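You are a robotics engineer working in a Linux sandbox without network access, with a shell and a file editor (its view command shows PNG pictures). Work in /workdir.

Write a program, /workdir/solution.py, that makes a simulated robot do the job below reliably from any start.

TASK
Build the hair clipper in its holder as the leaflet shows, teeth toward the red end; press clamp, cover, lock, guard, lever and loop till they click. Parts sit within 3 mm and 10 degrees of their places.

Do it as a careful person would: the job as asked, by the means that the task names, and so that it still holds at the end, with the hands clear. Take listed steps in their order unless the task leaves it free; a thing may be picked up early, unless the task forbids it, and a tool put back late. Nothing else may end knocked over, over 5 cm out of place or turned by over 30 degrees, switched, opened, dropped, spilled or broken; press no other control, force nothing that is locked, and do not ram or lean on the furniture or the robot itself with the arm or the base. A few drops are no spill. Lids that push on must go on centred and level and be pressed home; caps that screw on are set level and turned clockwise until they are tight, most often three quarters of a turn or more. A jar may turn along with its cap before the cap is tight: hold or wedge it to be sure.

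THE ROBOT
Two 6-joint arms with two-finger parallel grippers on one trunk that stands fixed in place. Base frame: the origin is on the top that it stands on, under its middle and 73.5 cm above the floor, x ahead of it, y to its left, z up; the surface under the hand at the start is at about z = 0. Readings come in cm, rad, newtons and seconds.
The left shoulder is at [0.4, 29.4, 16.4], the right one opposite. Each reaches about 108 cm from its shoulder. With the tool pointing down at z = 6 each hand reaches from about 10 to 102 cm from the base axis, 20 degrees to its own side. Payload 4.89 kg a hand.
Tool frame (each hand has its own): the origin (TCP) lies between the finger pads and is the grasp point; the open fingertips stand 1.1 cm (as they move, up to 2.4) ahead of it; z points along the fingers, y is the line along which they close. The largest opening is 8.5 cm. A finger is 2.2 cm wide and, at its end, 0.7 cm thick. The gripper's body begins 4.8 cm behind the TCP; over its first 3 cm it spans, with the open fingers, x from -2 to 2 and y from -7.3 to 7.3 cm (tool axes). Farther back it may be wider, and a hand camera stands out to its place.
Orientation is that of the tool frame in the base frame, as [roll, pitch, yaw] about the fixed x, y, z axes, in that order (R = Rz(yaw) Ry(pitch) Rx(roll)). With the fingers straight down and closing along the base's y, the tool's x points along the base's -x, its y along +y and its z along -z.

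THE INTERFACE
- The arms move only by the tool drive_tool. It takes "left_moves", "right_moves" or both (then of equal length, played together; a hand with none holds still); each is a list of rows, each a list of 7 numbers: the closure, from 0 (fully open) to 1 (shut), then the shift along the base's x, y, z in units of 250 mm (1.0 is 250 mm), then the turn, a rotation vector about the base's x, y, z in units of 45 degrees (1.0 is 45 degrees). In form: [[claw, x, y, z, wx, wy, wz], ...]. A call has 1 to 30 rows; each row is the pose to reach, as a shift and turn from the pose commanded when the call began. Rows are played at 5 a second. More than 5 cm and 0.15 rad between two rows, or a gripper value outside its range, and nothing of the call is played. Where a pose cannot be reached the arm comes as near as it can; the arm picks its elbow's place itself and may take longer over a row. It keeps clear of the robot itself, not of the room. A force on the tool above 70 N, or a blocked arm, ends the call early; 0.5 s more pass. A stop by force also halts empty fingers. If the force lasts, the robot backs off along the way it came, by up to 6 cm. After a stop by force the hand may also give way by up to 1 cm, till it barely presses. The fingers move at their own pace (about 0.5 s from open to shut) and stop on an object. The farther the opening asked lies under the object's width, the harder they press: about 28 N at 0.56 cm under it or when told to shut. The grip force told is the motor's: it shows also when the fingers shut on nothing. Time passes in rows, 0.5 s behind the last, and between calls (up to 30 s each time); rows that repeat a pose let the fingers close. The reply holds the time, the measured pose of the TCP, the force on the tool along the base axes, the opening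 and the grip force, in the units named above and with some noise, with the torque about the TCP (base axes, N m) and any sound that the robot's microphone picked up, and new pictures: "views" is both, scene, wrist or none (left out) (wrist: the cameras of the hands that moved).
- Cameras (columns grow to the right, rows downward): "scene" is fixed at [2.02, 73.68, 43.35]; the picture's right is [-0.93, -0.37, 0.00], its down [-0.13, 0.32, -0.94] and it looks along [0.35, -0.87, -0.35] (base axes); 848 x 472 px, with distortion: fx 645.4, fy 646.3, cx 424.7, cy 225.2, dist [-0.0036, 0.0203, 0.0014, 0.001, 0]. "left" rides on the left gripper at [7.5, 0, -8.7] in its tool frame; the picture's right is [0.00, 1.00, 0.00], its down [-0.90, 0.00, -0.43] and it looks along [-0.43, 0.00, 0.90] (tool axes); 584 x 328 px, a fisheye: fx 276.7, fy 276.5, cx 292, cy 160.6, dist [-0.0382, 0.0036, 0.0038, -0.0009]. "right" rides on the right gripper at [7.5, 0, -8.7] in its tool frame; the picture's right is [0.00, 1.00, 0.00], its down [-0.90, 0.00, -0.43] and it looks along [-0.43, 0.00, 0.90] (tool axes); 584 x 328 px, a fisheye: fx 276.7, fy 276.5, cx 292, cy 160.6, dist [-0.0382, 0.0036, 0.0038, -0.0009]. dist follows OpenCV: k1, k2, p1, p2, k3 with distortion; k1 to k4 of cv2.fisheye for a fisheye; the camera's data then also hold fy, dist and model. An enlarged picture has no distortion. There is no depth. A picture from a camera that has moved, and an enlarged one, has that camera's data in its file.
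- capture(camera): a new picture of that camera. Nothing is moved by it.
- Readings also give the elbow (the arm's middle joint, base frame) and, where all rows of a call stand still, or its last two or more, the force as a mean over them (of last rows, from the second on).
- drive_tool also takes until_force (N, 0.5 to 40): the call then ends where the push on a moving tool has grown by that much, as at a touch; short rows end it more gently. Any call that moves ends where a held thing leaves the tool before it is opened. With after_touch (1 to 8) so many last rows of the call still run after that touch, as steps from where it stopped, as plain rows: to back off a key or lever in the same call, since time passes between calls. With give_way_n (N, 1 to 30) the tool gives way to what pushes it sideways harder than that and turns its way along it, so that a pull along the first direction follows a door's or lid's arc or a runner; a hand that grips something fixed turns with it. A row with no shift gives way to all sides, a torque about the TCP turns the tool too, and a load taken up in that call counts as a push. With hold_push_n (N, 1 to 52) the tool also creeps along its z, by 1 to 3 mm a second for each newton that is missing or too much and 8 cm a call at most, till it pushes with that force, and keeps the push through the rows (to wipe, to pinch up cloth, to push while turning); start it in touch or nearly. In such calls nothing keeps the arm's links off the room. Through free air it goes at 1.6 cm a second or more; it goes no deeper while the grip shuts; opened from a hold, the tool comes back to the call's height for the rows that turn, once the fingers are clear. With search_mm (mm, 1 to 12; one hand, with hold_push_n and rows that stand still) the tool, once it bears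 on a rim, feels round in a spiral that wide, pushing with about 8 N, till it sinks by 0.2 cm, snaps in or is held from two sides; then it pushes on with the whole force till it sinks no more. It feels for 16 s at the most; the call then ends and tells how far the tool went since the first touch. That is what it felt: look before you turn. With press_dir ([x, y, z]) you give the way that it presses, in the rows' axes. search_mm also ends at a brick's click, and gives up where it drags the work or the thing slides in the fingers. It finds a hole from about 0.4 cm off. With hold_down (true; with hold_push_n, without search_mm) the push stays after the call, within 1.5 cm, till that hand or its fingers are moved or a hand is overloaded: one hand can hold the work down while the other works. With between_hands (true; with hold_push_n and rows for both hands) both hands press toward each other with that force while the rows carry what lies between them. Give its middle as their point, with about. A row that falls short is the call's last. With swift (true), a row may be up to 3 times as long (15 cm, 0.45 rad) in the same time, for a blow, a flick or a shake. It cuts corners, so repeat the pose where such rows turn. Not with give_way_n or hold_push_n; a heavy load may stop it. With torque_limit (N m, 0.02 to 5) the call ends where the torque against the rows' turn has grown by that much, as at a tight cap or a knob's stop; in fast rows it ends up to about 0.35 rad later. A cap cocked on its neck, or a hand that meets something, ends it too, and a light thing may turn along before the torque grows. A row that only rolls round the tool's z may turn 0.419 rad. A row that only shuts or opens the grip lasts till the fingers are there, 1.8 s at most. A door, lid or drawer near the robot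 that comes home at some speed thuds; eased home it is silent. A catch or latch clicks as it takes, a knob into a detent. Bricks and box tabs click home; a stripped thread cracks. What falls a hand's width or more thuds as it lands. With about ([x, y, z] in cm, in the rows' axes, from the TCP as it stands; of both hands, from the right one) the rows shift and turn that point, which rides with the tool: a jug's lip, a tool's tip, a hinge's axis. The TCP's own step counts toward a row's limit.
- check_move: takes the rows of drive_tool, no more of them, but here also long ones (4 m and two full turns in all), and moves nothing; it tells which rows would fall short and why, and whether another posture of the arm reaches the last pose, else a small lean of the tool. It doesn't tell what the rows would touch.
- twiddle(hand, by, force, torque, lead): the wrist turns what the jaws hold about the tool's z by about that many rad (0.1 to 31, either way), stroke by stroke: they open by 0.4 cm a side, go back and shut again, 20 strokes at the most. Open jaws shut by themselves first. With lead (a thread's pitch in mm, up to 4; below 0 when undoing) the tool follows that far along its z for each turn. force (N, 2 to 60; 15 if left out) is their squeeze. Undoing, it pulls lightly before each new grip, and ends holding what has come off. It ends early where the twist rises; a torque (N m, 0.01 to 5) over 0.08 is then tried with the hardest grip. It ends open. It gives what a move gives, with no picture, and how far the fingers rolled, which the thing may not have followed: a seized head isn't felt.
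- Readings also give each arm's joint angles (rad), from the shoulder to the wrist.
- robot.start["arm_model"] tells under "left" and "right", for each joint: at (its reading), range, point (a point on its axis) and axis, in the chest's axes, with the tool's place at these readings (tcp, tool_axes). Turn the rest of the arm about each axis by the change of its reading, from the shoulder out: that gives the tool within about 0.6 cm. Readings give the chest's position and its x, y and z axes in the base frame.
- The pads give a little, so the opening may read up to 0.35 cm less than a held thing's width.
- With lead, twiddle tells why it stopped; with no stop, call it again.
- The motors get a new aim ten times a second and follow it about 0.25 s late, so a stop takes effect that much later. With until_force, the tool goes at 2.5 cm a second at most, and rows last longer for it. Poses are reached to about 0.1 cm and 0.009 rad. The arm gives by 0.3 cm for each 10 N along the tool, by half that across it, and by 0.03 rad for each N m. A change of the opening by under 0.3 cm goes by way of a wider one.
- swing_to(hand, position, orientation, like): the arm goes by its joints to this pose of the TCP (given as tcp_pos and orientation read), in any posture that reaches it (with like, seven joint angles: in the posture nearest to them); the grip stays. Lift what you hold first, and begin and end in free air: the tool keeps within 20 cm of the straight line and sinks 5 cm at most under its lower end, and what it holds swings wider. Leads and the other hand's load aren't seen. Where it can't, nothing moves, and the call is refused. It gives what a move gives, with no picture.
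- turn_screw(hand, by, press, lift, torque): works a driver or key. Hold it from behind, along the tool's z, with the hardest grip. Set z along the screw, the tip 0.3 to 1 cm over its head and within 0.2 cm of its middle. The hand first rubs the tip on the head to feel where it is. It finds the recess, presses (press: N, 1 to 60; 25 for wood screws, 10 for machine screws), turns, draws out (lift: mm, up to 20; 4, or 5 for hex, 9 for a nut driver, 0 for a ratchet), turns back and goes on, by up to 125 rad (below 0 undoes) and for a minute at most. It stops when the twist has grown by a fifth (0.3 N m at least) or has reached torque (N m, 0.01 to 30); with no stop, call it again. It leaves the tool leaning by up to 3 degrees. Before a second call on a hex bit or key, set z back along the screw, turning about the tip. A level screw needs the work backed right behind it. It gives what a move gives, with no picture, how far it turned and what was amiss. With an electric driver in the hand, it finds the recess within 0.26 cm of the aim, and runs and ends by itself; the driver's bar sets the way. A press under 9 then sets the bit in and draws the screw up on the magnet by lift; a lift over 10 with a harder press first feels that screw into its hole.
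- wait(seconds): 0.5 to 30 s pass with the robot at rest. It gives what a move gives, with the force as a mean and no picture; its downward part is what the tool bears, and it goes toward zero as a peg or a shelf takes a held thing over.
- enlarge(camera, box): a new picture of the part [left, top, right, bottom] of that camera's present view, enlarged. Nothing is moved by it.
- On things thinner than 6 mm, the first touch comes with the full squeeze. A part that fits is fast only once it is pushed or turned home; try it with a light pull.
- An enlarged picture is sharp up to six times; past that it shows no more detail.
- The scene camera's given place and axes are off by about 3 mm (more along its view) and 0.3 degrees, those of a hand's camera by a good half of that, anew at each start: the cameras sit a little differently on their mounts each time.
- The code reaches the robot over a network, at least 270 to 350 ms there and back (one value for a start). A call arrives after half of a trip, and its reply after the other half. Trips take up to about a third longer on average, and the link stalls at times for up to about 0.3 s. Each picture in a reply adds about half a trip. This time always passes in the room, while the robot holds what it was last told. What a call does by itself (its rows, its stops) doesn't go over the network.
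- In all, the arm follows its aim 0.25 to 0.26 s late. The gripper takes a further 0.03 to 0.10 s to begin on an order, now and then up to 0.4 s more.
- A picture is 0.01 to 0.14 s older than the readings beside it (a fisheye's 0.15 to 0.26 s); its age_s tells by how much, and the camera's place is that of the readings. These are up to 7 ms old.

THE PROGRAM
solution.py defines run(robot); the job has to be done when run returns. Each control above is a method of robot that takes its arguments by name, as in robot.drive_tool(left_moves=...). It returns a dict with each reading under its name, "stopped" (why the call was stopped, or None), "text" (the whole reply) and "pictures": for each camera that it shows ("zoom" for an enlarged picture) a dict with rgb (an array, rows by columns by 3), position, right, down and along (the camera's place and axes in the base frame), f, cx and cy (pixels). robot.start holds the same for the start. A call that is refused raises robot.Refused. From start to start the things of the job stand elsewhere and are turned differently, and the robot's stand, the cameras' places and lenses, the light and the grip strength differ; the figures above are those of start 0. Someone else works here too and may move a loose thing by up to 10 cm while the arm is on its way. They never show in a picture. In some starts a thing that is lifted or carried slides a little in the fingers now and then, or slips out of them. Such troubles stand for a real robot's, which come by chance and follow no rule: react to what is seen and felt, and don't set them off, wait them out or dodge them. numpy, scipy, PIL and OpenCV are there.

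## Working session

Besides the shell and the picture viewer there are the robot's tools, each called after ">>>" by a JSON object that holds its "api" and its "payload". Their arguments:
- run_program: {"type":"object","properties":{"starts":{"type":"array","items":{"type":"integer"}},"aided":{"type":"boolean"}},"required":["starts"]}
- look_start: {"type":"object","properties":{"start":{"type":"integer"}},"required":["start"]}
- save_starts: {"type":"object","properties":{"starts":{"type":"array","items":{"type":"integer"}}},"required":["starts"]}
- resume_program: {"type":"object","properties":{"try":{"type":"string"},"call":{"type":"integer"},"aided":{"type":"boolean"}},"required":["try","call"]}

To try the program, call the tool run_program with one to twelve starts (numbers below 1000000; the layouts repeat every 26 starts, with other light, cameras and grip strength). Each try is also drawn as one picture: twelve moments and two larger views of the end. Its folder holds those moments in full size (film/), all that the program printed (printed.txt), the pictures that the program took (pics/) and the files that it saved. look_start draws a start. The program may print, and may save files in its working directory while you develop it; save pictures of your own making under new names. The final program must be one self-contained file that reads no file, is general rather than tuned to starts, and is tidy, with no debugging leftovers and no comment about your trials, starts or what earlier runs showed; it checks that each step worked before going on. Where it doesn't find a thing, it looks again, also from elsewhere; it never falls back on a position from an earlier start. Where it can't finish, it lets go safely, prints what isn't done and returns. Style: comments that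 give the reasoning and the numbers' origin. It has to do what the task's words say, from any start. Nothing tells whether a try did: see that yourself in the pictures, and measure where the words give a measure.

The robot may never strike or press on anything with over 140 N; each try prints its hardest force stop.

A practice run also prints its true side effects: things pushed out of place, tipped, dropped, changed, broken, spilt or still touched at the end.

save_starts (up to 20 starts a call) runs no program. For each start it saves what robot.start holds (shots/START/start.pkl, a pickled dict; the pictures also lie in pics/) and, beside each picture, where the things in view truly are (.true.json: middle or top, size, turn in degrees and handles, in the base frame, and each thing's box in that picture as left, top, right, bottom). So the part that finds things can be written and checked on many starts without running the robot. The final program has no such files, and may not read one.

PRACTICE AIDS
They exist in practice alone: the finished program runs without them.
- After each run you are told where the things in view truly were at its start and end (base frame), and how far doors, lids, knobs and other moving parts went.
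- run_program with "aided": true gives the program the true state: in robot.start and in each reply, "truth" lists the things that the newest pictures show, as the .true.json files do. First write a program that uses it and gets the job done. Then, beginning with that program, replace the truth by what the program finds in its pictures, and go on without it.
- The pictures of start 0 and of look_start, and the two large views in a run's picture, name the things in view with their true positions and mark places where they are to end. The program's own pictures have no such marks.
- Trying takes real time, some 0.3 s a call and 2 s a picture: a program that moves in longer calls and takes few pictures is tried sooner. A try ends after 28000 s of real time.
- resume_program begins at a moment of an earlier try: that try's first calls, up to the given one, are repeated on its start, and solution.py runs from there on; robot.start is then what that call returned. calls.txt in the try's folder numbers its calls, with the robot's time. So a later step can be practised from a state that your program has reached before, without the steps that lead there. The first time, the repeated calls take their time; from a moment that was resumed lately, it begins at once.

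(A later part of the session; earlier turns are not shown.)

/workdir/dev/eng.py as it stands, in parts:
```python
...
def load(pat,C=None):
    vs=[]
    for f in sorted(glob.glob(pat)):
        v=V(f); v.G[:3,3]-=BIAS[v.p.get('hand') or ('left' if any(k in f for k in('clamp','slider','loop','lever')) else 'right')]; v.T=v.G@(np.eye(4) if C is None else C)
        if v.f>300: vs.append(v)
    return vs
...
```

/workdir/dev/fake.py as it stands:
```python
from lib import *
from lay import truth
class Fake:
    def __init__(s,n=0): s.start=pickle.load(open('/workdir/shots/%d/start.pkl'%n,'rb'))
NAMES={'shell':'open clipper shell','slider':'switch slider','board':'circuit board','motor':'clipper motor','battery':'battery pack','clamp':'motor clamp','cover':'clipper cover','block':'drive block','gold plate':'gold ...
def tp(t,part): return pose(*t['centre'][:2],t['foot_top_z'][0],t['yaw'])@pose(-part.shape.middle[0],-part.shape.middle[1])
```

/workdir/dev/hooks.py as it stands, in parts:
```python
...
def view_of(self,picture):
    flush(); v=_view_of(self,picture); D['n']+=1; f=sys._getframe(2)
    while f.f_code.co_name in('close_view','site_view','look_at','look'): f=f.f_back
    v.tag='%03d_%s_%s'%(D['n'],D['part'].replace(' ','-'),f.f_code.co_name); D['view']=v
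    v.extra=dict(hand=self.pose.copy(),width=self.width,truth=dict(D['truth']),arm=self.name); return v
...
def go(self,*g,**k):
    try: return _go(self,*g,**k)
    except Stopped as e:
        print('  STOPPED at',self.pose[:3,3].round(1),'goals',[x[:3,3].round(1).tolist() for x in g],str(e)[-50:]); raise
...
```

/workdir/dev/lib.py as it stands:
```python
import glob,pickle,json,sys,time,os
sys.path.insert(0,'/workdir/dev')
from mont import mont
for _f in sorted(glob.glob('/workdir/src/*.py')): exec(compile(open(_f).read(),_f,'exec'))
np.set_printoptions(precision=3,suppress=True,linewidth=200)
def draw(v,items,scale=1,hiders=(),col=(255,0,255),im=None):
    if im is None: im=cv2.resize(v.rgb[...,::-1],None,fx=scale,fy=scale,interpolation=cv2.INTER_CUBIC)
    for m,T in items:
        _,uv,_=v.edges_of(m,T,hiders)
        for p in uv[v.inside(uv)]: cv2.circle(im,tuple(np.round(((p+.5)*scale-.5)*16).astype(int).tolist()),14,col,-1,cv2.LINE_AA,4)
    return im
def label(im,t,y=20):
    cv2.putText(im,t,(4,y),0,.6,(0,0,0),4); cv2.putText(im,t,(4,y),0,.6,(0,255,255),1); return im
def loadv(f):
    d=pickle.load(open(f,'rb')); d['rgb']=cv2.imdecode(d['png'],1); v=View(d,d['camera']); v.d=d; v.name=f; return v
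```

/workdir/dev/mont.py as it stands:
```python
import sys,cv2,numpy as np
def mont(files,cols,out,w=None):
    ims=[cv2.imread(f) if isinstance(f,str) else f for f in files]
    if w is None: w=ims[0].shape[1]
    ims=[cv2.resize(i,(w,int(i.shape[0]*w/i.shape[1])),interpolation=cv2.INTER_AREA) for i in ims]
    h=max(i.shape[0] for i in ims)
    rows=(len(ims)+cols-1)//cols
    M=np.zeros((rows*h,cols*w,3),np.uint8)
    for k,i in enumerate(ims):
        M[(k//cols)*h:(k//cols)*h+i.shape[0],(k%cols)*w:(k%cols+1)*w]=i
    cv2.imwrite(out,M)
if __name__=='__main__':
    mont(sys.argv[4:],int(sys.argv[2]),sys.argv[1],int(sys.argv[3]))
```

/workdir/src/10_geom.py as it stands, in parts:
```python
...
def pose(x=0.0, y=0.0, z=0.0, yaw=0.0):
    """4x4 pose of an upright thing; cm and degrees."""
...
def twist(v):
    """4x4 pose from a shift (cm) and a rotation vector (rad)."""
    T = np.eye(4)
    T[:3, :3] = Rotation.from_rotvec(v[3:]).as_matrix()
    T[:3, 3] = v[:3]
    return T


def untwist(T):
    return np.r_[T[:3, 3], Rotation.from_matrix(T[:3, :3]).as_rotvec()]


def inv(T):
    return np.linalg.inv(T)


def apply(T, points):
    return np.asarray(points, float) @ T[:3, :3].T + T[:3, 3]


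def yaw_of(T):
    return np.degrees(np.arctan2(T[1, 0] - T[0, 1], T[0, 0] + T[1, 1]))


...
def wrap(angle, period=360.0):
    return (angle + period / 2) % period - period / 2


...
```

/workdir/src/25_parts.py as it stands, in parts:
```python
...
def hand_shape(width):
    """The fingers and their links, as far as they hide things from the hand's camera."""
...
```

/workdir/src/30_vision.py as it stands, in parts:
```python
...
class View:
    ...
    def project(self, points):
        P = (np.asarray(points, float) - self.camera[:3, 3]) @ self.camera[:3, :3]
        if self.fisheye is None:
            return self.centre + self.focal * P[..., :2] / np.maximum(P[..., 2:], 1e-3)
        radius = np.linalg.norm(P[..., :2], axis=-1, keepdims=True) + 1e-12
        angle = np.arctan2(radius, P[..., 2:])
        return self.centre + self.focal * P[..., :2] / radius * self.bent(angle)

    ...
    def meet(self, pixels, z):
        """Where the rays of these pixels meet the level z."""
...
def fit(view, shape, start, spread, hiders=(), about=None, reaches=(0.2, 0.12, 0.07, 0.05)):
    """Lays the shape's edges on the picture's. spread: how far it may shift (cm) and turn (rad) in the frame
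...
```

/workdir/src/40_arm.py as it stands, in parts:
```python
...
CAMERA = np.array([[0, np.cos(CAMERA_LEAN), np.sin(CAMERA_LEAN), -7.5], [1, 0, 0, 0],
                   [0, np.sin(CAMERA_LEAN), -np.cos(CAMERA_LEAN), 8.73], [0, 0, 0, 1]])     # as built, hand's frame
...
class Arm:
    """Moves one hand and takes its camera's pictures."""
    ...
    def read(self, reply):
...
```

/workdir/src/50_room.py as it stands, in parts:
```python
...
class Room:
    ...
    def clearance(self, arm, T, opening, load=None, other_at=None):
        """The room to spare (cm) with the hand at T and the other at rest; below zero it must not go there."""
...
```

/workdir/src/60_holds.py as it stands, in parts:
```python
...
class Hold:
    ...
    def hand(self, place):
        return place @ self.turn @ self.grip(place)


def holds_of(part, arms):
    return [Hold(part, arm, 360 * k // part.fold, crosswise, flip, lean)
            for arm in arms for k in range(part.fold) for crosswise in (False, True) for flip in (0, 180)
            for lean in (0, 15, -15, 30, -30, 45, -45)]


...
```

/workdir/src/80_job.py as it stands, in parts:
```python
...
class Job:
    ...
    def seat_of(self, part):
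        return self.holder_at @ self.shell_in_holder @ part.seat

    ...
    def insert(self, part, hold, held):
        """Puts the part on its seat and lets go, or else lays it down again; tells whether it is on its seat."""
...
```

View /workdir/v/a.png

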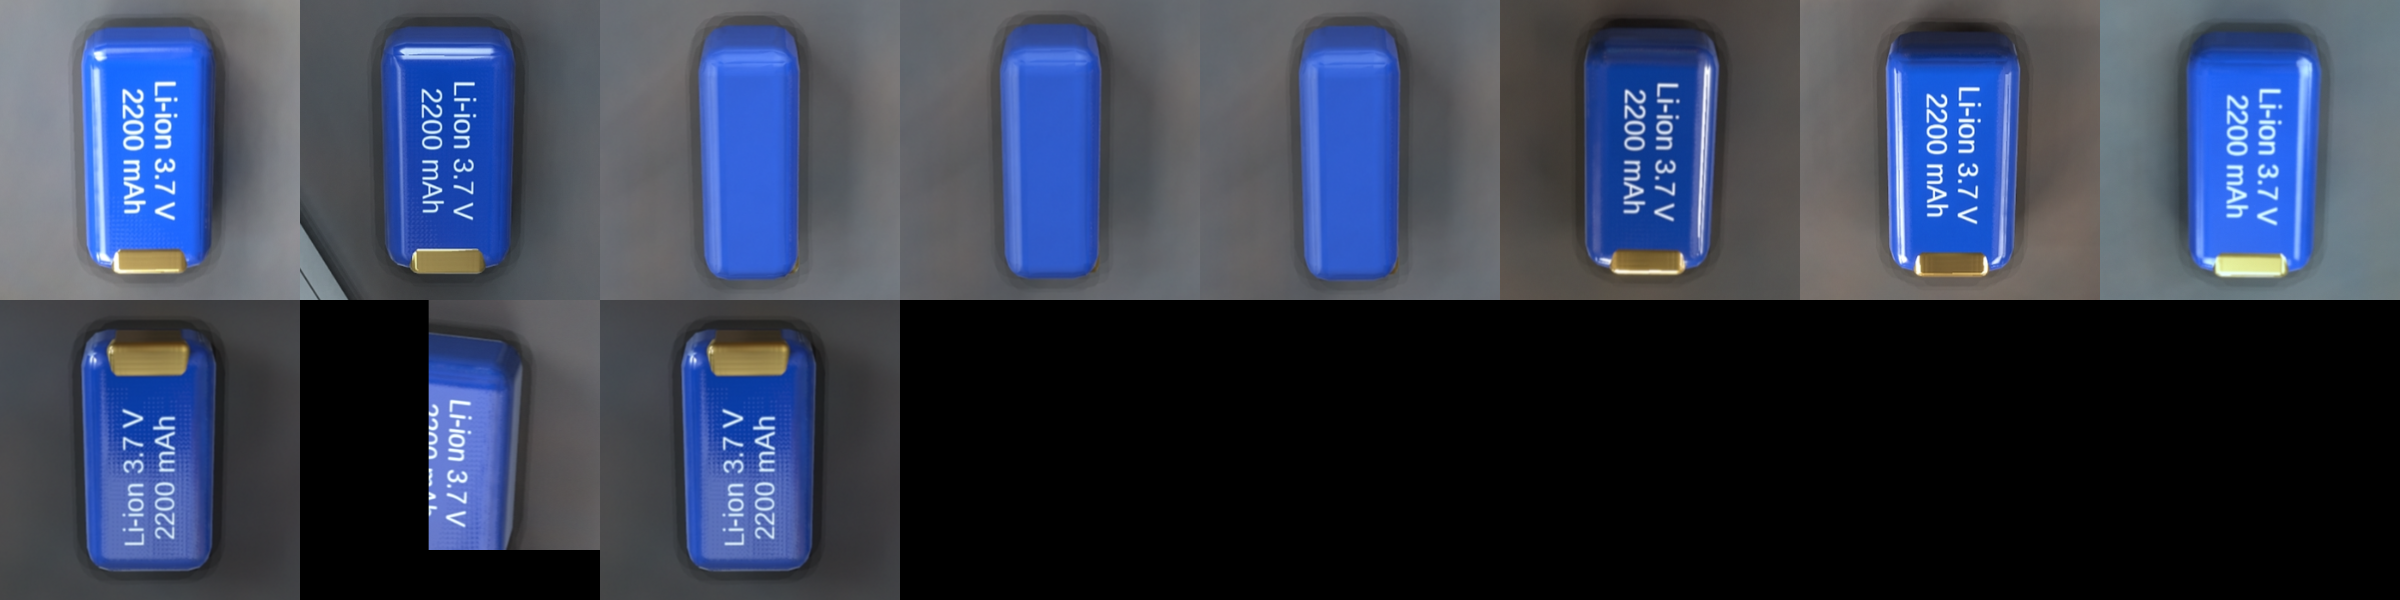

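```bash
cd /workdir && dev/lg 017_start2 battery 260 | head -9; grep -n "left the tool" runs/0*/log.txt runs/0*/printed.txt | cut -c1-200 | head; sed -n '1,3p' runs/017_start2/calls.txt; awk 'NR>=150 && NR<=175' runs/017_start2/calls.txt | cut -c1-160; dev/lg 019_start12 lock 230 | sed -n '18,40p'
```

```text
== battery t 296 call 131 cpu 57
 recognise True q [0.75 0.45 0.33] at [39.8, 1.9, 1.0] err [-0. -0.] -0 tilt 0
 grasp ('left', False, 0, 0) w 3.85 None
 recognise False q [0.11 0.04 0.04] truth [41.1, -3.7, 1.0] yaw 61.0 tilt 0
 search at [41.1, -3.7, 1.0] err [-0.1 -0.1] 0 tilt 0
 recognise True q [0.77 0.41 0.36] at [41.1, -3.7, 1.0] err [ 0. -0.] 0 tilt 0
 grasp ('left', False, 0, 0) w 2.61 [-0.031 -0.014 0.069 -0.004 -0.003 0. ]
 [344 162] the held thing left the tool [0.8, -0.2, 0.3] 1.81
 search at [36.9, 0.8, 1.3] err [ 0.9 -0.1] -179 tilt 90
runs/017_start2/log.txt:47:      [344 162] stopped in row 11 (left hand): the held thing left the tool [0.8, -0.2, 0.3] 1.81
runs/019_start12/log.txt:119:      [666 360] stopped in row 12 (left hand): the held thing left the tool [0.0, -0.2, 0.1] 2.62
runs/019_start16/log.txt:27:      [248 94] stopped in row 2 (left hand): the held thing left the tool [0.5, -0.5, -0.1] 2.58
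runs/014_start0/printed.txt:44:      [202 drive_tool] the left tool went since the first touch: [0.1, 0.2, -0.44] stopped in row 3 (left hand): the held thing left the tool; the commanded pose is now 
1 1.3 s drive_tool
2 3.3 s drive_tool
3 7.8 s drive_tool
150 328.6 s drive_tool
151 329.7 s drive_tool
152 330.7 s drive_tool
153 331.7 s drive_tool
154 332.8 s drive_tool
155 334.2 s drive_tool
156 335.2 s drive_tool
157 336.3 s drive_tool
158 337.3 s drive_tool
159 338.3 s drive_tool
160 340.3 s drive_tool
161 340.7 s enlarge
162 343.8 s drive_tool
163 347.4 s drive_tool
164 347.7 s enlarge
165 352.6 s drive_tool
166 352.9 s enlarge
167 355.6 s enlarge
168 363.9 s drive_tool
169 364.3 s enlarge
170 367.0 s enlarge
171 372.3 s drive_tool
172 378.0 s drive_tool
173 378.3 s enlarge
174 382.1 s enlarge
175 391.6 s drive_tool
 lower False off [-0. 0.03 -0. ] F [-0.1 -1. 2. ] w 3.4
 in fingers [-0.02 0.05 -0. 0. -0. -0. ] q 0.87 w 3.4
 [657 357] TOUCH [-0.3, -1.9, 0.3] 3.4
 [659 358] TOUCH [0.5, -1.3, 2.4] 3.4
 [662 359] TOUCH [0.5, -0.8, 0.8] 3.4
 lower False off [-0. -0.03 -0.04] F [ 0.5 -0.8 0.8] w 3.4
 [666 360] the held thing left the tool [0.0, -0.2, 0.1] 2.62
 STOPPED at [ 34.8 -14.9 3.9] goals [[34.9, -4.8, 11.2], [35.0, -13.8, 11.2], [34.9, -14.9, 3.9]] e tool; the commanded pose is now the measured one
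 search at [34.2, -14.4, 0.9] err [0.1 0.1] 0 tilt 12
 recognise True q [0.61 0.61 0.54] at [34.2, -14.4, 0.9] err [-0.1 0.1] 5 tilt 12
 grasp ('left', False, 0, 0) w 3.63 [ 0.008 0.037 -0.108 0.007 -0.003 -0.006]
 in fingers None q 0.32 w 3.52
 [707 382] TOUCH [0.8, -0.9, 0.9] 3.52
 moved aside [ 35. -15.]
 recognise True q [0.54 0.54 0.24] at [34.1, -15.1, 1.2] err [-0. -0.3] -3 tilt 25
 [718 391] TOUCH [0.2, -0.1, 0.4] 4.55
 grasp ('left', False, 0, 0) w 4.55 None
 recognise True q [0.58 0.58 0.38] at [34.1, -15.1, 1.2] err [ 0. -0.3] -4 tilt 25
 grasp ('left', False, 0, 0) w 4.54 None
 recognise True q [0.58 0.58 0.58] at [34.1, -15.1, 1.2] err [ 0. -0.2] -2 tilt 25
 grasp ('left', False, 0, 0) w 4.54 None
 recognise True q [0.58 0.58 0.58] at [34.1, -15.1, 1.2] err [ 0.1 -0.3] -4 tilt 25
 [739 409] TOUCH [-0.4, -1.1, 0.0] 4.57
```

```bash
cd /workdir && for s in 7 9 11 16; do echo "# $s"; dev/lg 019_start$s board 200 | sed -n '2,/^== motor/p' | grep -v -E '==|seated|truth' | cut -c1-170; done; echo; dev/lg 019_start14 block 200 | head -8; dev/lg 019_start5 'steel' 200 | head -12; dev/lg 019_start8 loop 300 | head; dev/lg 019_start11 guard 300 | head -5
```

```text
# 7
 recognise True q [0.67 0.66 0.3 ] at [36.6, -9.4, 2.0] err [-0. -0.1] -0 tilt 0
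 grasp ('right', False, 0, 0) w 4.4 None
 recognise True q [0.68 0.33 0.29] at [36.3, -9.2, 2.0] err [-0. -0.] 0 tilt 0
 grasp ('right', False, 0, 0) w 3.17 [-0.015 -0.003 0.012 -0. 0.003 -0.004]
 in fingers [ 0.02 0.01 -0. 0. 0. 0. ] q 0.67 w 3.17
 [277 112] TOUCH [-1.3, 0.0, -0.4] 3.17
 [292 113] went: [-0.02, -0.13, 0.03] SANK [0.2, 0.9, 0.9] 3.17
 lower True off [0.15 0.03 0.26] F [ 0.18 -0.06 7.84] w 3.17
# 9
 recognise True q [0.72 0.34 0.25] at [34.1, -15.6, 2.0] err [ 0. -0.1] -0 tilt 0
 grasp ('left', False, 0, 0) w 4.43 None
 recognise True q [0.72 0.32 0.29] at [34.1, -15.5, 2.0] err [ 0. -0.] 0 tilt 0
 grasp ('left', False, 0, 0) w 3.2 [ 0.034 0.013 0.032 0.002 0.002 -0.007]
 in fingers [ 0.02 0. -0. 0. 0. -0. ] q 0.63 w 3.2
 [268 109] TOUCH [0.1, -0.8, 0.4] 3.2
 lower True off [ 0.02 -0.03 0.27] F [ 0.1 -0.8 0.4] w 3.2
# 11
 recognise True q [0.8 0.25 0.24] at [33.0, -29.2, 2.0] err [-0. -0.1] 0 tilt 0
 grasp ('left', False, 0, 0) w 4.49 None
 recognise True q [0.79 0.79 0.28] at [33.3, -29.2, 2.0] err [-0. -0.1] 0 tilt 0
 grasp ('left', False, 0, 0) w 3.22 [ 0.052 0.004 0.042 -0.002 -0.002 0.007]
 in fingers [-0.05 -0.01 -0. -0. 0. -0. ] q 0.73 w 3.22
 [283 134] TOUCH [0.7, 0.3, 0.8] 3.22
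 lower True off [-0.09 -0. 0.29] F [0.7 0.3 0.8] w 3.22
# 16
 recognise True q [0.82 0.31 0.28] at [29.9, -17.9, 2.0] err [ 0.1 -0.1] 0 tilt 0
 [248 94] the held thing left the tool [0.5, -0.5, -0.1] 2.58
 grasp ('left', False, 0, 0) w 4.35 None
 recognise True q [0.83 0.31 0.28] at [29.9, -18.0, 2.0] err [ 0.1 -0. ] -0 tilt 0
 grasp ('left', False, 0, 0) w 4.41 None
 recognise True q [0.83 0.31 0.31] at [29.9, -17.9, 2.0] err [ 0.1 -0.1] 0 tilt 0
 grasp ('left', False, 0, 0) w 3.18 [ 0.029 0.023 0.002 0.002 0.002 -0.01 ]
 in fingers [-0.04 0. 0.1 0. 0. -0. ] q 0.74 w 3.18
 [286 121] TOUCH [0.5, -0.6, 1.4] 3.18
 lower True off [ 0.01 -0. 0.35] F [ 0.5 -0.6 1.4] w 3.18

== block t 511 call 232 cpu 59
 recognise True q [0.95 0.76 0.76] at [37.9, -5.8, 0.5] err [ 0.1 -0. ] -0 tilt 0
 grasp ('right', True, 0, 0) w 2.48 [ 0.056 0.022 0.017 -0. 0.002 -0.004]
 [531 243] TOUCH [0.8, -0.4, 0.6] 2.48
 moved aside [40.873 -5.674]
 recognise True q [0.9 0.9 0.72] at [40.9, -6.0, 0.5] err [ 0. -0.1] -1 tilt 0
 [544 251] TOUCH [-0.4, -0.3, 0.0] 4.61
 grasp ('right', False, 0, 0) w 4.61 None
== steel plate t 581 call 271 cpu 83
 recognise True q [0.85 0.85 0.7 ] at [42.1, -12.2, 1.6] err [0.1 0. ] -0 tilt 0
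 grasp ('left', True, 0, 0) w 5.38 None
 recognise True q [0.84 0.83 0.69] at [42.2, -12.4, 1.6] err [ 0. -0.] 0 tilt 0
 grasp ('left', True, 0, 0) w 5.4 None
 recognise True q [0.85 0.85 0.7 ] at [42.2, -12.2, 1.6] err [0. 0.] -0 tilt 0
 grasp ('left', True, 0, 0) w 5.41 None
 recognise True q [0.85 0.85 0.7 ] at [42.2, -12.2, 1.6] err [ 0. -0.] 0 tilt 0
 grasp ('left', True, 0, 0) w 5.42 None
 recognise True q [0.84 0.83 0.68] at [42.2, -12.6, 1.6] err [0.1 0. ] 0 tilt 0
 grasp ('left', True, 0, 0) w 5.39 None
 recognise True q [0.83 0.83 0.68] at [42.2, -12.6, 1.6] err [0.1 0. ] -0 tilt 0
== loop t 879 call 453 cpu 76
 recognise True q [0.78 0.78 0.78] at [28.0, 30.4, 0.5] err [ 0.1 -0. ] -1 tilt 0
 grasp ('left', False, 0, 0) w 3.24 None
 recognise True q [0.78 0.78 0.6 ] at [28.0, 30.4, 0.5] err [0.1 0. ] -1 tilt 0
 [902 470] left hand out of reach, approached as far as the arm can: row 3 (row 3: the arm would meet the robot's body; short by 0.4 cm and 0.0 rad) [0.0, 0.6, -0.7] 3.24
 grasp ('left', False, 0, 0) w 3.24 None
 recognise True q [0.77 0.57 0.43] at [28.0, 30.4, 0.5] err [ 0.1 -0. ] -0 tilt 0
 [912 479] left hand out of reach, approached as far as the arm can: row 3 (row 3: the arm would meet the robot's body; short by 0.3 cm and 0.0 rad) [-0.3, 0.4, -0.4] 3.26
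 grasp ('left', False, 0, 0) w 3.26 None
 STOPPED at [27.8 30.3 13.6] goals [[27.7, 30.1, 12.6]] the left hand did not get where it should: None
== guard t 659 call 377 cpu 71
 truth in seat [ 11.03 -27.74 -5.36] yaw -80 tilt 0 [0.0, 1.7]
Stopped: no hand can get at it. Not built in: guard, lever, loop
```

```bash
cd /workdir && for p in board 'gold plate' 'steel plate'; do echo "# $p"; for d in runs/01[679]_start*; do [ -f $d/log.txt ] && sed -n "/^== $p/,/seated/p" $d/log.txt | grep ' grasp' | sed 's/.*) w//; s/\[/ /; s/\]//' | awk '{printf "%s:%s ", $1, ($2=="None"?"X":$4)}'; done; echo; done; python3 - <<'E'
import sys; sys.path.insert(0,'dev')
from fake import *
from lay import *
E
cat dev/lay.py | cut -c1-200 | head -24
```

```text
# board
3.18:0.042 3.21:-0.038 3.18:-0.048 3.18:0.022 3.2:0.042 4.49:X 3.22:0.042 3.2:-0.008 3.22:0.002 3.21:0.032 3.23:0.043 4.35:X 4.41:X 3.18:0.002 3.23:0.052 3.19:0.002 4.4:X 3.17:0.012 3.19:0.002 4.43:X 3.2:0.032 
# gold plate
4.02:0.021 4.01:-0.038 3.98:-0.027 3.98:-0.028 4.0:-0.01 4.05:0.01 3.99:-0.056 4.02:0.083 3.99:0.026 4.02:0.035 4.03:-0.079 3.99:-0.017 4.0:0.042 
# steel plate
4.61:0.036 4.62:-0.012 4.63:0.098 4.61:0.007 4.59:-0.076 4.61:-0.001 4.58:0.004 4.6:0.018 4.6:0.028 5.38:X 5.4:X 5.41:X 5.42:X 5.39:X 5.42:X 4.17:0.033 5.9:X 5.92:X 5.97:X 6.05:X 5.91:X 5.89:X 5.89:X 5.88:X 4.61:-0.034 4.6:-0.042 4.59:-0.046 
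import json,glob,numpy as np,cv2,sys
sys.path.insert(0,'dev')
from mont import mont
def truth(s):
    T={}
    for f in sorted(glob.glob('shots/%d/pics/*.true.json'%s)):
        for t in json.load(open(f))['things']: T[t['name']]=t
    return T
if __name__=='__main__':
  I=[]
  for s in range(26):
    T=truth(s)
    if not T: continue
    im=np.full((330,480,3),40,np.uint8); k=3.3
    P=lambda x,y:(int(270-y*k),int(270-x*k))
    for c,r in(((0,0),4),((6,42),7.5),((6,-42),7.5)): cv2.circle(im,P(*c),int(r*k),(90,90,90),-1)
    for n,t in T.items():
        a=np.radians(t['yaw']); R=np.array([[np.cos(a),-np.sin(a)],[np.sin(a),np.cos(a)]])
        Q=np.array([[1,1],[1,-1],[-1,-1],[-1,1]])*np.array(t['size'][:2])/2@R.T+t['centre'][:2]
        cv2.polylines(im,[np.array([P(*q) for q in Q])],True,(0,255,255) if 'leaf' in n else (255,255,255))
        if 'plate' not in n or 'lock' in n: cv2.putText(im,n.split()[-1][:3] if 'guard' not in n else 'gua',P(t['centre'][0]+2,t['centre'][1]),0,.35,(0,255,0))
    cv2.putText(im,'%d (%d)'%(s,len(T)),(5,20),0,.6,(0,0,255),2); I.append(im)
  mont(I[:16],4,'v/a.png'); mont(I[16:],4,'v/b.png')
```

```bash
cd /workdir && dev/lg 019_start6 cover 420 | head -6; grep -h "out of reach\|would fall short" runs/01[79]*/log.txt | sed 's/.*\] \(left\|right\) hand//' | cut -c1-170 | sort | uniq -c | sort -rn | head -12
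cat > dev/t17.py <<'E'
from fake import *
def job(run,part):
    st=pickle.load(open('runs/%s/state_%s.pkl'%(run,part),'rb'))
    class R: start=st['start']
    j=Job(R); j.room.leaflets,j.room.right,j.room.front=st['leaflets']; j.holder_at=st['H']; j.built=j.parts[:st['built']]; j.arm=j.arms[st['arm']]
    j.lying={p:st['lying'][p.name] for p in j.parts if p.name in st['lying']}; return j,j.parts[st['built']]
if __name__=='__main__':
  for run,name in(('019_start11','guard'),('019_start8','loop'),('019_start5','steel-plate'),('019_start12','lock')):
    j,p=job(run,name); T=j.lying[p]; v=loadv(sorted(glob.glob('runs/%s/0*_sight.pkl'%run))[7]); r=v.d['truth'].get('ribbed rest')
    print(run,T[:3,3].round(1),round(yaw_of(T)),'bases',[a.base for a in j.arms],'leaf',[(L[:2,3].round(),round(yaw_of(L))) for L in j.room.leaflets],'rest',r and(r['centre'],r['yaw']))
    out=[]
    for h in holds_of(p,j.arms):
        s=[j.room.clearance(h.arm,h.hand(T)@pose(z=z),h.width+1.2) for z in(0,5,10)]; out.append((round(min(s),1),h.key,np.round(s,1).tolist()))
    for o in sorted(out,key=lambda o:-o[0])[:3]+[o for o in out if not o[1][1] and not o[1][3]]: print('   ',o[1:])
E
python3 dev/t17.py
```

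```text
== cover t 361 call 161 cpu 56
 recognise False q [0.3 0.22 0.18] truth [46.0, -35.7, 1.0] yaw -166.0 tilt 0
 [371 164] left hand out of reach, approached as far as the arm can: row 12 (row 12: joint 3 at its end (1 is at the shoulder); short by 0.6 cm and 0.07 rad) [0.6, 0.5, 0.5] 8.55
 STOPPED at [ 45.9 -35.7 21.3] goals [[45.9, -36.0, 12.5], [46.0, -35.9, 34.0], [46.0, -35.9, 34.0]] the left hand did not get where it should: None
 truth in seat [38.1 10.77 -4.57] yaw -76 tilt 0 [0.0, 2.0]
Stopped: the left hand did not get where it should: None. Not built in: cover, block, gold plate, steel plate, lock, guard, lever, loop
      1  would fall short: row 1 (row 1: the arm would meet the robot's body; short by 2.6 cm and 0.0 rad; no clear posture reaches the last pose from here; it does with the tool
      1  would fall short: row 1 (row 1: the arm would meet the robot's body; short by 0.7 cm and 0.0 rad; no clear posture reaches the last pose from here; it does with the tool
      1  out of reach, approached as far as the arm can: row 3 (row 3: the arm would meet the robot's body; short by 0.4 cm and 0.0 rad) [0.0, 0.6, -0.7] 3.24
      1  out of reach, approached as far as the arm can: row 3 (row 3: the arm would meet the robot's body; short by 0.3 cm and 0.0 rad) [-0.3, 0.4, -0.4] 3.26
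      1  out of reach, approached as far as the arm can: row 12 (row 12: joint 3 at its end (1 is at the shoulder); short by 0.6 cm and 0.07 rad) [0.6, 0.5, 0.5] 8.55
019_start11 [  7.3 -29.1   0. ] -170 bases [array([ 6., 42.]), array([  6., -42.])] leaf [(array([61., 57.]), -89), (array([61., -9.]), -88)] rest ([31.3, -35.7, 0.7], -105.0)
    (('left', False, 180, 45), [-0.0, 2.2, 4.7])
    (('left', False, 0, -30), [-0.6, 1.1, 3.0])
    (('left', False, 0, -15), [-1.5, -0.6, 0.2])
    (('left', False, 0, 0), [-2.6, -2.9, -3.2])
    (('left', False, 180, 0), [-5.7, -7.9, -7.3])
    (('right', False, 0, 0), [-10.0, -12.5, -8.6])
    (('right', False, 180, 0), [-10.0, -12.5, -8.6])
019_start8 [28.8 30.9  0. ] 40 bases [array([ 6., 42.]), array([  6., -42.])] leaf [(array([61.,  6.]), -90), (array([62., 72.]), -89)] rest ([38.8, -21.7, 0.7], -91.0)
    (('left', False, 180, 0), [5.8, 7.4, 7.4])
    (('left', True, 0, 0), [5.7, 6.9, 6.9])
    (('left', True, 180, 15), [5.5, 9.0, 11.2])
    (('left', False, 0, 0), [4.0, 3.4, 4.4])
    (('left', False, 180, 0), [5.8, 7.4, 7.4])
    (('right', False, 0, 0), [3.2, 3.8, 4.6])
    (('right', False, 180, 0), [3.2, 3.8, 4.6])
019_start5 [ 42.1 -11.    1.4] -85 bases [array([ 6., 42.]), array([  6., -42.])] leaf [(array([55.,  5.]), -90), (array([56., 72.]), -90)] rest ([41.6, -6.4, 0.7], -85.0)
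    (('left', True, 180, 45), [2.6, 7.1, 6.5])
    (('right', True, 180, 45), [2.6, 7.1, 3.6])
    (('left', True, 0, -30), [2.5, 6.8, 11.1])
    (('left', False, 0, 0), [-0.5, 2.0, 4.5])
    (('left', False, 180, 0), [-0.5, 2.0, 4.5])
    (('right', False, 0, 0), [-0.5, 2.0, 4.5])
    (('right', False, 180, 0), [-0.5, 2.0, 4.5])
019_start12 [ 42.8 -18.    0. ] -14 bases [array([ 6., 42.]), array([  6., -42.])] leaf [(array([62., 67.]), -89), (array([61.,  1.]), -88)] rest ([34.5, -23.1, 0.7], -106.0)
    (('left', False, 0, 0), [5.8, 8.3, 10.8])
    (('left', False, 0, 0), [5.8, 8.7, 10.9])
    (('right', False, 0, 0), [5.8, 7.0, 7.0])
    (('left', False, 0, 0), [5.8, 8.3, 10.8])
    (('left', False, 180, 0), [2.8, 5.3, 7.8])
    (('left', False, 180, 0), [3.2, 5.7, 8.2])
    (('left', False, 0, 0), [5.8, 8.7, 10.9])
    (('right', False, 0, 0), [5.8, 7.0, 7.0])
    (('right', False, 180, 0), [2.8, 5.3, 7.0])
    (('right', False, 180, 0), [3.2, 5.7, 7.0])
    (('right', False, 0, 0), [5.8, 7.0, 7.0])
```

```bash
cd /workdir && cat > dev/t18.py <<'E'
from fake import *
ims=[]
for f in sys.argv[1:]:
    d,n=f.split(':'); a,b=[loadv(glob.glob('runs/%s/%03d_*.pkl'%(d,k))[0]) for k in(int(n)-1,int(n))]
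    u,w=np.meshgrid(np.arange(a.size[0]),np.arange(a.size[1])); ray=np.dstack([(u-a.centre[0])/a.focal[0],(w-a.centre[1])/a.focal[1],np.ones(u.shape)])*13
    P=apply(b.d['hand']@inv(a.d['hand'])@a.camera,ray); px=b.project(P).astype(np.float32); B=cv2.remap(b.rgb,px[...,0],px[...,1],cv2.INTER_CUBIC)
    g=lambda im:np.clip(np.linalg.norm(np.concatenate(np.gradient(cv2.GaussianBlur(im.astype(np.float32),(0,0),1.2),axis=(0,1)),2),axis=2)*20,0,255).astype(np.uint8)
    ims.append(label(np.dstack([g(B),g(B),g(a.rgb)]),f)); print(f,untwist(inv(inv(a.d['hand'])@a.camera)@inv(b.d['hand'])@b.camera).round(3)[:3],a.d['width'],b.d['width'])
mont(ims,4,'v/a.png',480)
E
python3 dev/t18.py 017_start3:31 017_start3:46 019_start5:27 019_start9:44 019_start7:81 019_start16:93 019_start8:74 019_start11:53
```

```text
017_start3:31 [0.009 0.073 0.013] 1.22 1.22
017_start3:46 [0.012 0.043 0.015] 2.57 2.57
019_start5:27 [ 0.086 -0.029 -0.019] 1.2 1.2
019_start9:44 [ 0.064 -0.039 -0.019] 2.6 2.6
019_start7:81 [-0.015  0.004 -0.015] 3.4 3.4
019_start16:93 [0.036 0.071 0.003] 4.0 4.0
019_start8:74 [ 0.025 -0.005 -0.005] 3.42 3.42
019_start11:53 [-0.013  0.039  0.005] 2.62 2.62
```

View /workdir/v/a.png

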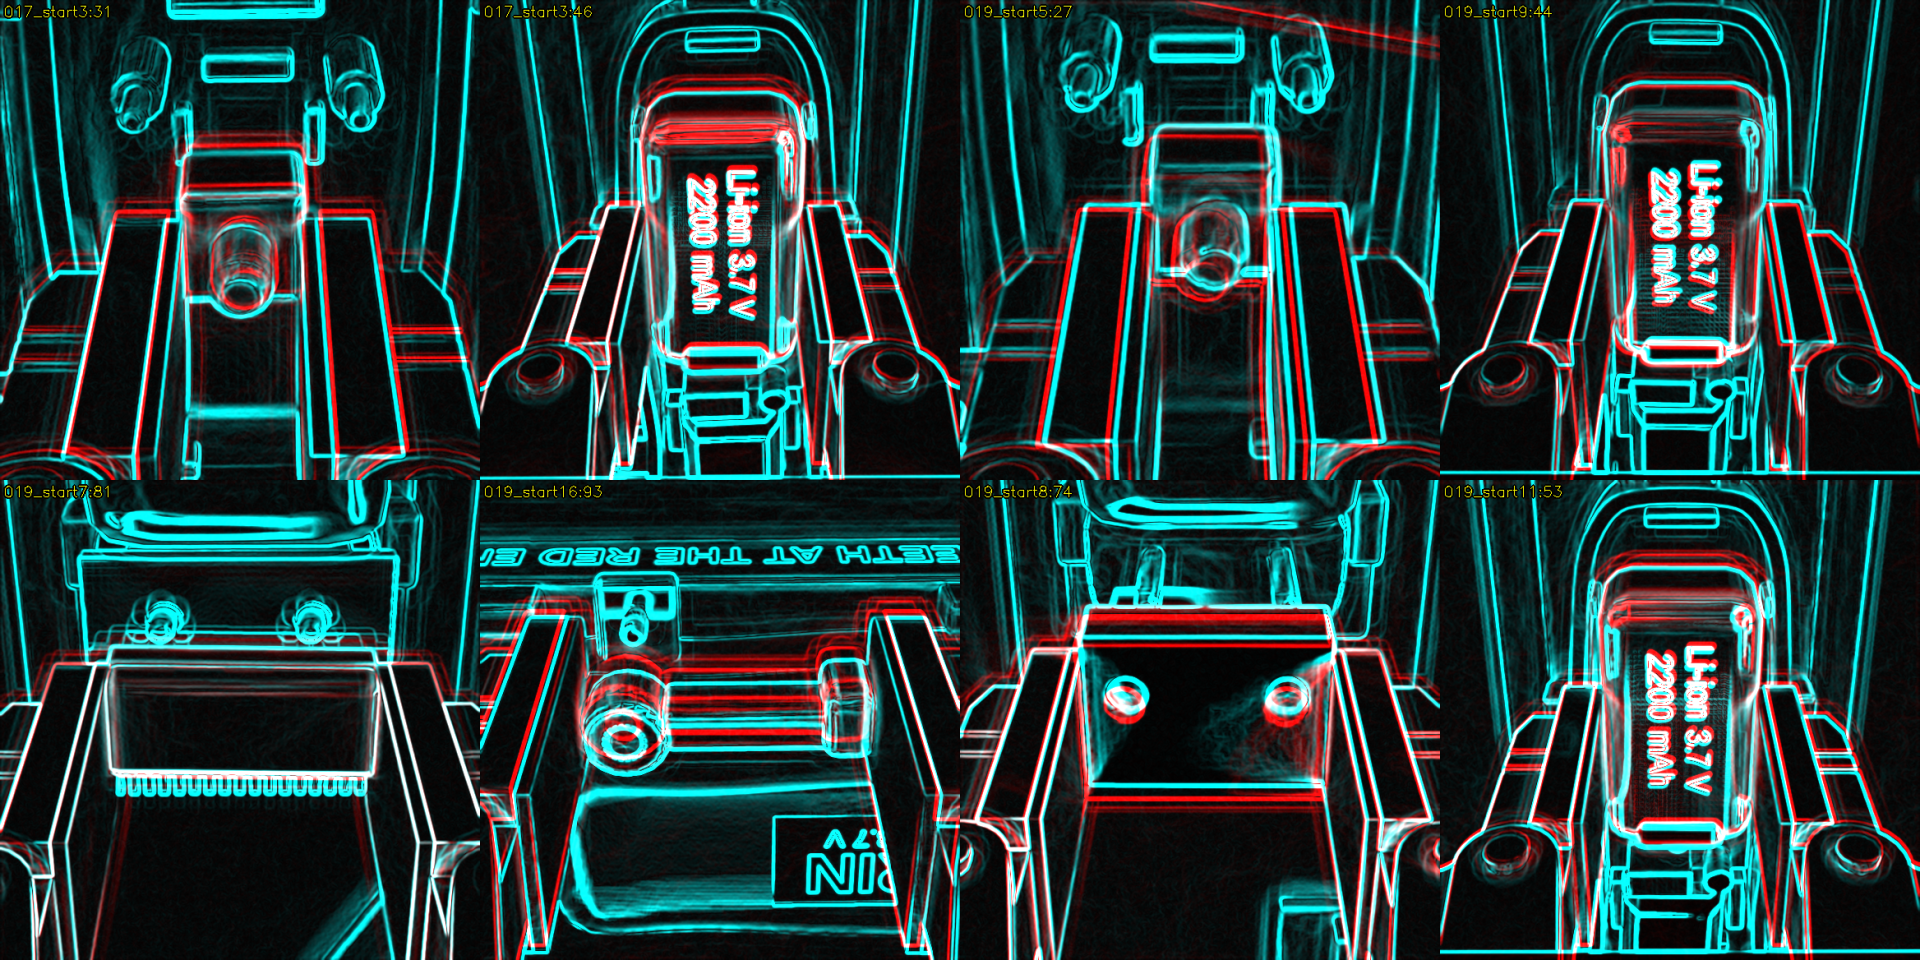

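```bash
cd /workdir && cat > dev/t19.py <<'E'
from fake import *
for run in ('017_start3','019_start5','019_start9','019_start7','019_start16'):
    st=pickle.load(open('runs/%s/state_motor.pkl'%run,'rb'))
    class R: start=st['start']
    j=Job(R)
    for arm,(_,_,mount) in zip(j.arms,st['arms']):
        A=[];b=[];Hs=[]
        for f in sorted(glob.glob('runs/%s/[0-9]*.pkl'%run))[20:]:
            d=pickle.load(open(f,'rb'))
            if d['arm']!=arm.name: continue
            H=d['hand']; pos=(d['camera']@inv(mount))[:3,3]+arm.shift
            A.append(np.c_[np.eye(3),H[:3,:3]]); b.append(pos-(H@CAMERA)[:3,3]); Hs.append(H)
        if len(A)<10: continue
        A=np.vstack(A); B=np.concatenate(b); x=np.linalg.solve(A.T@A+1e-3*np.eye(6),A.T@B)
        print(run,arm.name,len(b),'shift',arm.shift.round(2),'raw sd',np.std(b,0).round(3),'base',x[:3].round(3),'hand',x[3:].round(3),'resid',(B-A@x).reshape(-1,3).std(0).round(3))
for f,H,e in list(zip(range(99),Hs,b))[::3]: print(H[:3,3].round(1),round(yaw_of(H)),e.round(3))
E
python3 dev/t19.py; python3 -c "
import pickle
s=pickle.load(open('/workdir/shots/0/start.pkl','rb'))
for k,v in s['pictures']['left'].items():
    if k!='rgb': print(k,v)
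print(s['left_tcp_pos'],s['left_orientation'])"
```

```text
017_start3 left 57 shift [ 0.04 -0.02  0.01] raw sd [0.016 0.018 0.019] base [ 0.043 -0.05   0.049] hand [-0.005  0.004 -0.053] resid [0.016 0.018 0.019]
017_start3 right 29 shift [-0.13 -0.07  0.01] raw sd [0.018 0.018 0.014] base [-0.128 -0.067  0.156] hand [-0.01   0.003 -0.15 ] resid [0.015 0.016 0.014]
019_start5 left 78 shift [-0.09  0.02 -0.03] raw sd [0.02  0.019 0.017] base [-0.06   0.017  0.   ] hand [-0.007  0.004 -0.005] resid [0.019 0.018 0.017]
019_start9 left 50 shift [-0.07  0.02 -0.01] raw sd [0.018 0.016 0.02 ] base [-0.065 -0.004 -0.319] hand [-0.013  0.002  0.314] resid [0.016 0.013 0.02 ]
019_start9 right 20 shift [0.   0.13 0.  ] raw sd [0.016 0.021 0.022] base [0.022 0.131 0.006] hand [-0.01  -0.001 -0.009] resid [0.016 0.018 0.023]
019_start7 right 89 shift [-0.11  0.1   0.04] raw sd [0.017 0.018 0.019] base [-0.103  0.12   0.011] hand [-0.008 -0.    -0.005] resid [0.017 0.017 0.019]
019_start16 left 74 shift [-0.02 -0.07  0.01] raw sd [0.014 0.018 0.017] base [ 0.007 -0.078  0.006] hand [-0.006 -0.001 -0.011] resid [0.014 0.018 0.017]
[20.6 29.8 12.5] 116 [-0.162 -0.002  0.025]
[35.2 11.2 11.7] 89 [-0.168  0.014 -0.002]
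position [48.39  5.52 39.12]
right [-6.e-04  1.e+00 -5.e-04]
down [9.031e-01 8.000e-04 4.293e-01]
along [ 4.293e-01 -2.000e-04 -9.031e-01]
f 276.7
cx 292.0
cy 160.6
fy 276.5
dist [-0.0382  0.0036  0.0038 -0.0009]
model fisheye
age_s 0.19
[55.83, 5.47, 30.4] [-3.141, 0.0, -3.141]
```

```bash
cd /workdir && cat > dev/t20.py <<'E'
from fake import *
E=[]
for f in glob.glob('shots/*/start.pkl'):
    class R: start=pickle.load(open(f,'rb'))
    for n in('left','right'):
        a=Arm(R,n); v=a.view_of(R.start['pictures'][n]); E.append(untwist(inv(a.pose@CAMERA)@v.camera)[3:])
print(len(E),np.mean(E,0)*1e3,np.std(E,0)*1e3)
# enlarged views: is their rotation a function of the view's axis?
for run in('019_start7','019_start9'):
  st=pickle.load(open('runs/%s/state_motor.pkl'%run,'rb')); o=[]
  for f in sorted(glob.glob('runs/%s/[0-9]*.pkl'%run))[20:60]:
    d=pickle.load(open(f,'rb')); m=st['arms'][d['arm']=='right'][2]; C=inv(d['hand']@CAMERA)@d['camera']@inv(m); o.append(np.r_[untwist(C)[3:],C[1,0],C[0,1],d['f'],d['cx'],d['cy']])
  print(np.array(o)[:12].round(4))
E
python3 dev/t20.py
```

```text
50 [-1.478 -0.353  0.231] [0.796 1.029 1.316]
[[  -0.003    0.       0.002    0.002   -0.002  346.6    321.4    281.9  ]
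 [  -0.001   -0.001    0.       0.      -0.     426.7    322.2    233.   ]
 [  -0.002   -0.002    0.       0.      -0.     603.3    319.8    315.7  ]
 [   0.001   -0.001    0.001    0.001   -0.001 1716.6    298.5    536.6  ]
 [  -0.002    0.       0.002    0.002   -0.002 1754.3    305.1    315.8  ]
 [  -0.001    0.       0.001    0.001   -0.001 1659.6    298.3    150.7  ]
 [  -0.001   -0.       0.       0.      -0.     806.9    297.1    239.9  ]
 [  -0.002   -0.001   -0.      -0.       0.    1043.8    302.5    355.7  ]
 [  -0.002    0.001    0.       0.      -0.    1483.     303.4    463.1  ]
 [  -0.003   -0.001    0.001    0.001   -0.001 1370.9    305.2    213.   ]
 [  -0.004   -0.001    0.001    0.001   -0.001 1497.8    306.4    464.8  ]
 [  -0.002    0.002   -0.004   -0.004    0.004 1374.1    299.9    223.2  ]]
[[  -0.001   -0.001    0.       0.      -0.     341.8    333.2    281.8  ]
 [   0.      -0.      -0.002   -0.002    0.002  423.4    333.9    233.8  ]
 [  -0.002   -0.      -0.      -0.       0.     599.7    331.5    315.8  ]
 [  -0.003    0.       0.001    0.001   -0.001 1719.1    298.1    530.6  ]
 [   0.      -0.001   -0.001   -0.001    0.001 1754.3    285.4    255.9  ]
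 [  -0.001   -0.001   -0.001   -0.001    0.001 1632.5    295.     112.4  ]
 [   0.       0.001    0.       0.      -0.     794.6    291.8    216.5  ]
 [   0.       0.002    0.001    0.001   -0.001 1037.4    295.9    338.6  ]
 [  -0.001    0.001    0.001    0.001   -0.001 1486.6    303.4    437.8  ]
 [  -0.       0.001    0.       0.      -0.    1364.7    299.8    181.4  ]
 [   0.       0.001    0.       0.      -0.    1486.6    291.8    443.3  ]
 [  -0.002   -0.       0.001    0.001   -0.001 1363.2    289.2    189.8  ]]
```

```bash
cd /workdir && cat > dev/exp3.py <<'E'
def run(robot):
    np.set_printoptions(precision=4,suppress=True,linewidth=200)
    a=Arm(robot,'left'); a.go(pose(35,10,25,30)); P=[];C=[]
    r=robot.capture(camera='left'); print(list(r)); r=robot.enlarge(camera='left',box=[200,100,300,200]); print(list(r))
    for k in range(14):
        r=robot.enlarge(camera='left',box=[200,100,300,200]) if k%2 else robot.capture(camera='left')
        p=r['pictures']['zoom' if k%2 else 'left']; v=a.view_of(p); C.append(untwist(inv(a.aim)@v.camera@inv(CAMERA)))
        a.read(robot.wait(seconds=.5)); P.append(untwist(inv(a.aim)@a.pose))
        if k==0: C0=v.camera
    print('reading',np.mean(P,0),np.std(P,0)); print('hand from picture',np.mean(C,0),np.std(C,0))
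    print('camera place sd',np.std([(a.aim@twist(c)@CAMERA)[:3,3] for c in C],0))
    print(np.array(C)[:6])
E
./mk exp3
```

```text
(no output)
```

>>> {"api": "run_program", "payload": {"starts": [0]}}

```text
start 0: the program ran to its end; ended at 30 s after 31 calls; force stops 0; side effects: none; picture: runs/020_start0/film.png
truly, at the start (base frame, cm): open clipper shell middle [52.5, 25.4, 1.7], turned -164.0 degrees; switch slider middle [35.3, 14.6, 0.9], turned -106.0 degrees; circuit board middle [21.4, -25.0, 2.0], turned -73.0 degrees; battery pack middle [26.3, -14.7, 1.0], turned 99.0 degrees; clipper motor middle [44.0, -10.0, 0.9], turned -25.0 degrees; drive block middle [18.1, -10.9, 0.5], turned -77.0 degrees; gold comb plate middle [23.1, -30.4, 1.5], turned -73.0 degrees; steel comb plate middle [25.1, -36.9, 1.6], turned -73.0 degrees; motor clamp middle [31.2, 7.5, 0.8], turned -18.0 degrees; clipper cover middle [41.1, -36.8, 1.0], turned -123.0 degrees; plate lock middle [29.5, -47.7, 0.5], turned -117.0 degrees; grey guard comb middle [45.3, -23.8, 0.9], turned 85.0 degrees; taper lever middle [33.1, 22.4, 0.6], turned -147.0 degrees; hanging loop middle [20.6, 19.3, 0.5], turned 55.0 degrees; clipper leaflet middle [60.9, -9.5, 13.3], turned -90.0 degrees; ribbed rest middle [23.4, -31.3, 0.7], turned -73.0 degrees
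truly, at the end (base frame, cm): open clipper shell middle [52.5, 25.4, 1.7], turned -164.0 degrees; switch slider middle [35.3, 14.6, 0.9], turned -106.0 degrees; circuit board middle [21.4, -25.0, 2.0], turned -73.0 degrees; battery pack middle [26.3, -14.7, 1.0], turned 99.0 degrees; clipper motor middle [44.0, -10.0, 0.9], turned -25.0 degrees; drive block middle [18.1, -10.9, 0.5], turned -77.0 degrees; gold comb plate middle [23.1, -30.4, 1.5], turned -73.0 degrees; steel comb plate middle [25.1, -36.9, 1.6], turned -73.0 degrees; motor clamp middle [31.2, 7.5, 0.8], turned -18.0 degrees; clipper cover middle [41.1, -36.8, 1.0], turned -123.0 degrees; plate lock middle [29.5, -47.7, 0.5], turned -117.0 degrees; grey guard comb middle [45.3, -23.8, 0.9], turned 85.0 degrees; taper lever middle [33.1, 22.4, 0.6], turned -147.0 degrees; hanging loop middle [20.6, 19.3, 0.5], turned 55.0 degrees; clipper leaflet middle [60.9, -9.5, 13.3], turned -90.0 degrees; ribbed rest middle [23.4, -31.3, 0.7], turned -73.0 degrees
['stopped', 'text', 'taken', 'pictures']
['stopped', 'text', '5.51 times; it has an f, cx and cy of its own', 'pictures']
reading [-0.0222 -0.0185 -0.07   -0.0036  0.     -0.005 ] [0.0023 0.0039 0.     0.     0.     0.    ]
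hand from picture [-0.0069 -0.0113 -0.0815 -0.0034  0.0002 -0.0057] [0.     0.0001 0.     0.     0.     0.    ]
camera place sd [0. 0. 0.]
[[-0.0071 -0.0113 -0.0817 -0.0034  0.0002 -0.0057]
 [-0.0069 -0.0112 -0.0815 -0.0034  0.0002 -0.0057]
 [-0.0069 -0.0112 -0.0815 -0.0034  0.0002 -0.0057]
 [-0.0069 -0.0117 -0.0815 -0.0035  0.0002 -0.0057]
 [-0.0069 -0.0112 -0.0815 -0.0034  0.0002 -0.0057]
 [-0.0069 -0.0112 -0.0815 -0.0034  0.0002 -0.0057]]
```

```bash
cd /workdir && cat > dev/t21.py <<'E'
from t17 import *
for run in ('019_start7','019_start9','019_start16','017_start3','019_start13'):
    j,_=job(run,'motor'); st=pickle.load(open('runs/%s/state_motor.pkl'%run,'rb')); out={}
    for f in sorted(glob.glob('runs/%s/[0-9]*_[is][ne][sa]*.pkl'%run))[:34]:
        v=loadv(f); its=[i for i in v.d['items'] if i[0]=='holder']
        if not its: continue
        k=int(v.d['arm']=='right'); m=st['arms'][k][2]; H=its[0][1]
        # the holder as the camera saw it, carried over by either source
        hid=[(hand_shape(v.d['width']),v.d['hand']),(j.parts[0].shape,j.seat_of(j.parts[0]))]
        H,q=fit(v,j.holder,H,[.2,.2,0,0,0,.003],hid); x=v.meet(v.size/2,3); x=np.r_[apply(inv(j.holder_at),x)[0],0,3]
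        C=v.camera; B=v.d['hand']@CAMERA@m; ref=apply(j.holder_at,x)
        a=apply(H,x); b=apply(B@inv(C)@H,x); ray=b-B[:3,3]; b=b-ray*(b[2]-a[2])/ray[2]
        out.setdefault((k,round(wrap(yaw_of(v.d['hand'])-yaw_of(H)+45)//90)),[]).append(np.r_[(a-ref)[:2],(b-ref)[:2]])
    for k,o in out.items():
        if len(o)>6: o=np.array(o); print(run,k,len(o),'picture',o[:,:2].std(0),'reading',o[:,2:].std(0),'mean',((o[:,:2]+o[:,2:])/2).std(0))
E
python3 dev/t21.py
```

```text
019_start7 (1, 0) 32 picture [0.014 0.058] reading [0.014 0.06 ] mean [0.01  0.058]
019_start9 (0, 0) 14 picture [0.008 0.041] reading [0.01  0.051] mean [0.007 0.046]
019_start9 (1, 0) 8 picture [0.01 0.02] reading [0.014 0.03 ] mean [0.007 0.024]
019_start16 (0, 0) 20 picture [0.01  0.021] reading [0.015 0.023] mean [0.008 0.018]
017_start3 (0, 0) 22 picture [0.015 0.022] reading [0.011 0.014] mean [0.009 0.015]
017_start3 (1, 0) 7 picture [0.007 0.016] reading [0.019 0.015] mean [0.009 0.014]
019_start13 (0, 0) 22 picture [0.011 0.022] reading [0.014 0.029] mean [0.01  0.024]
```

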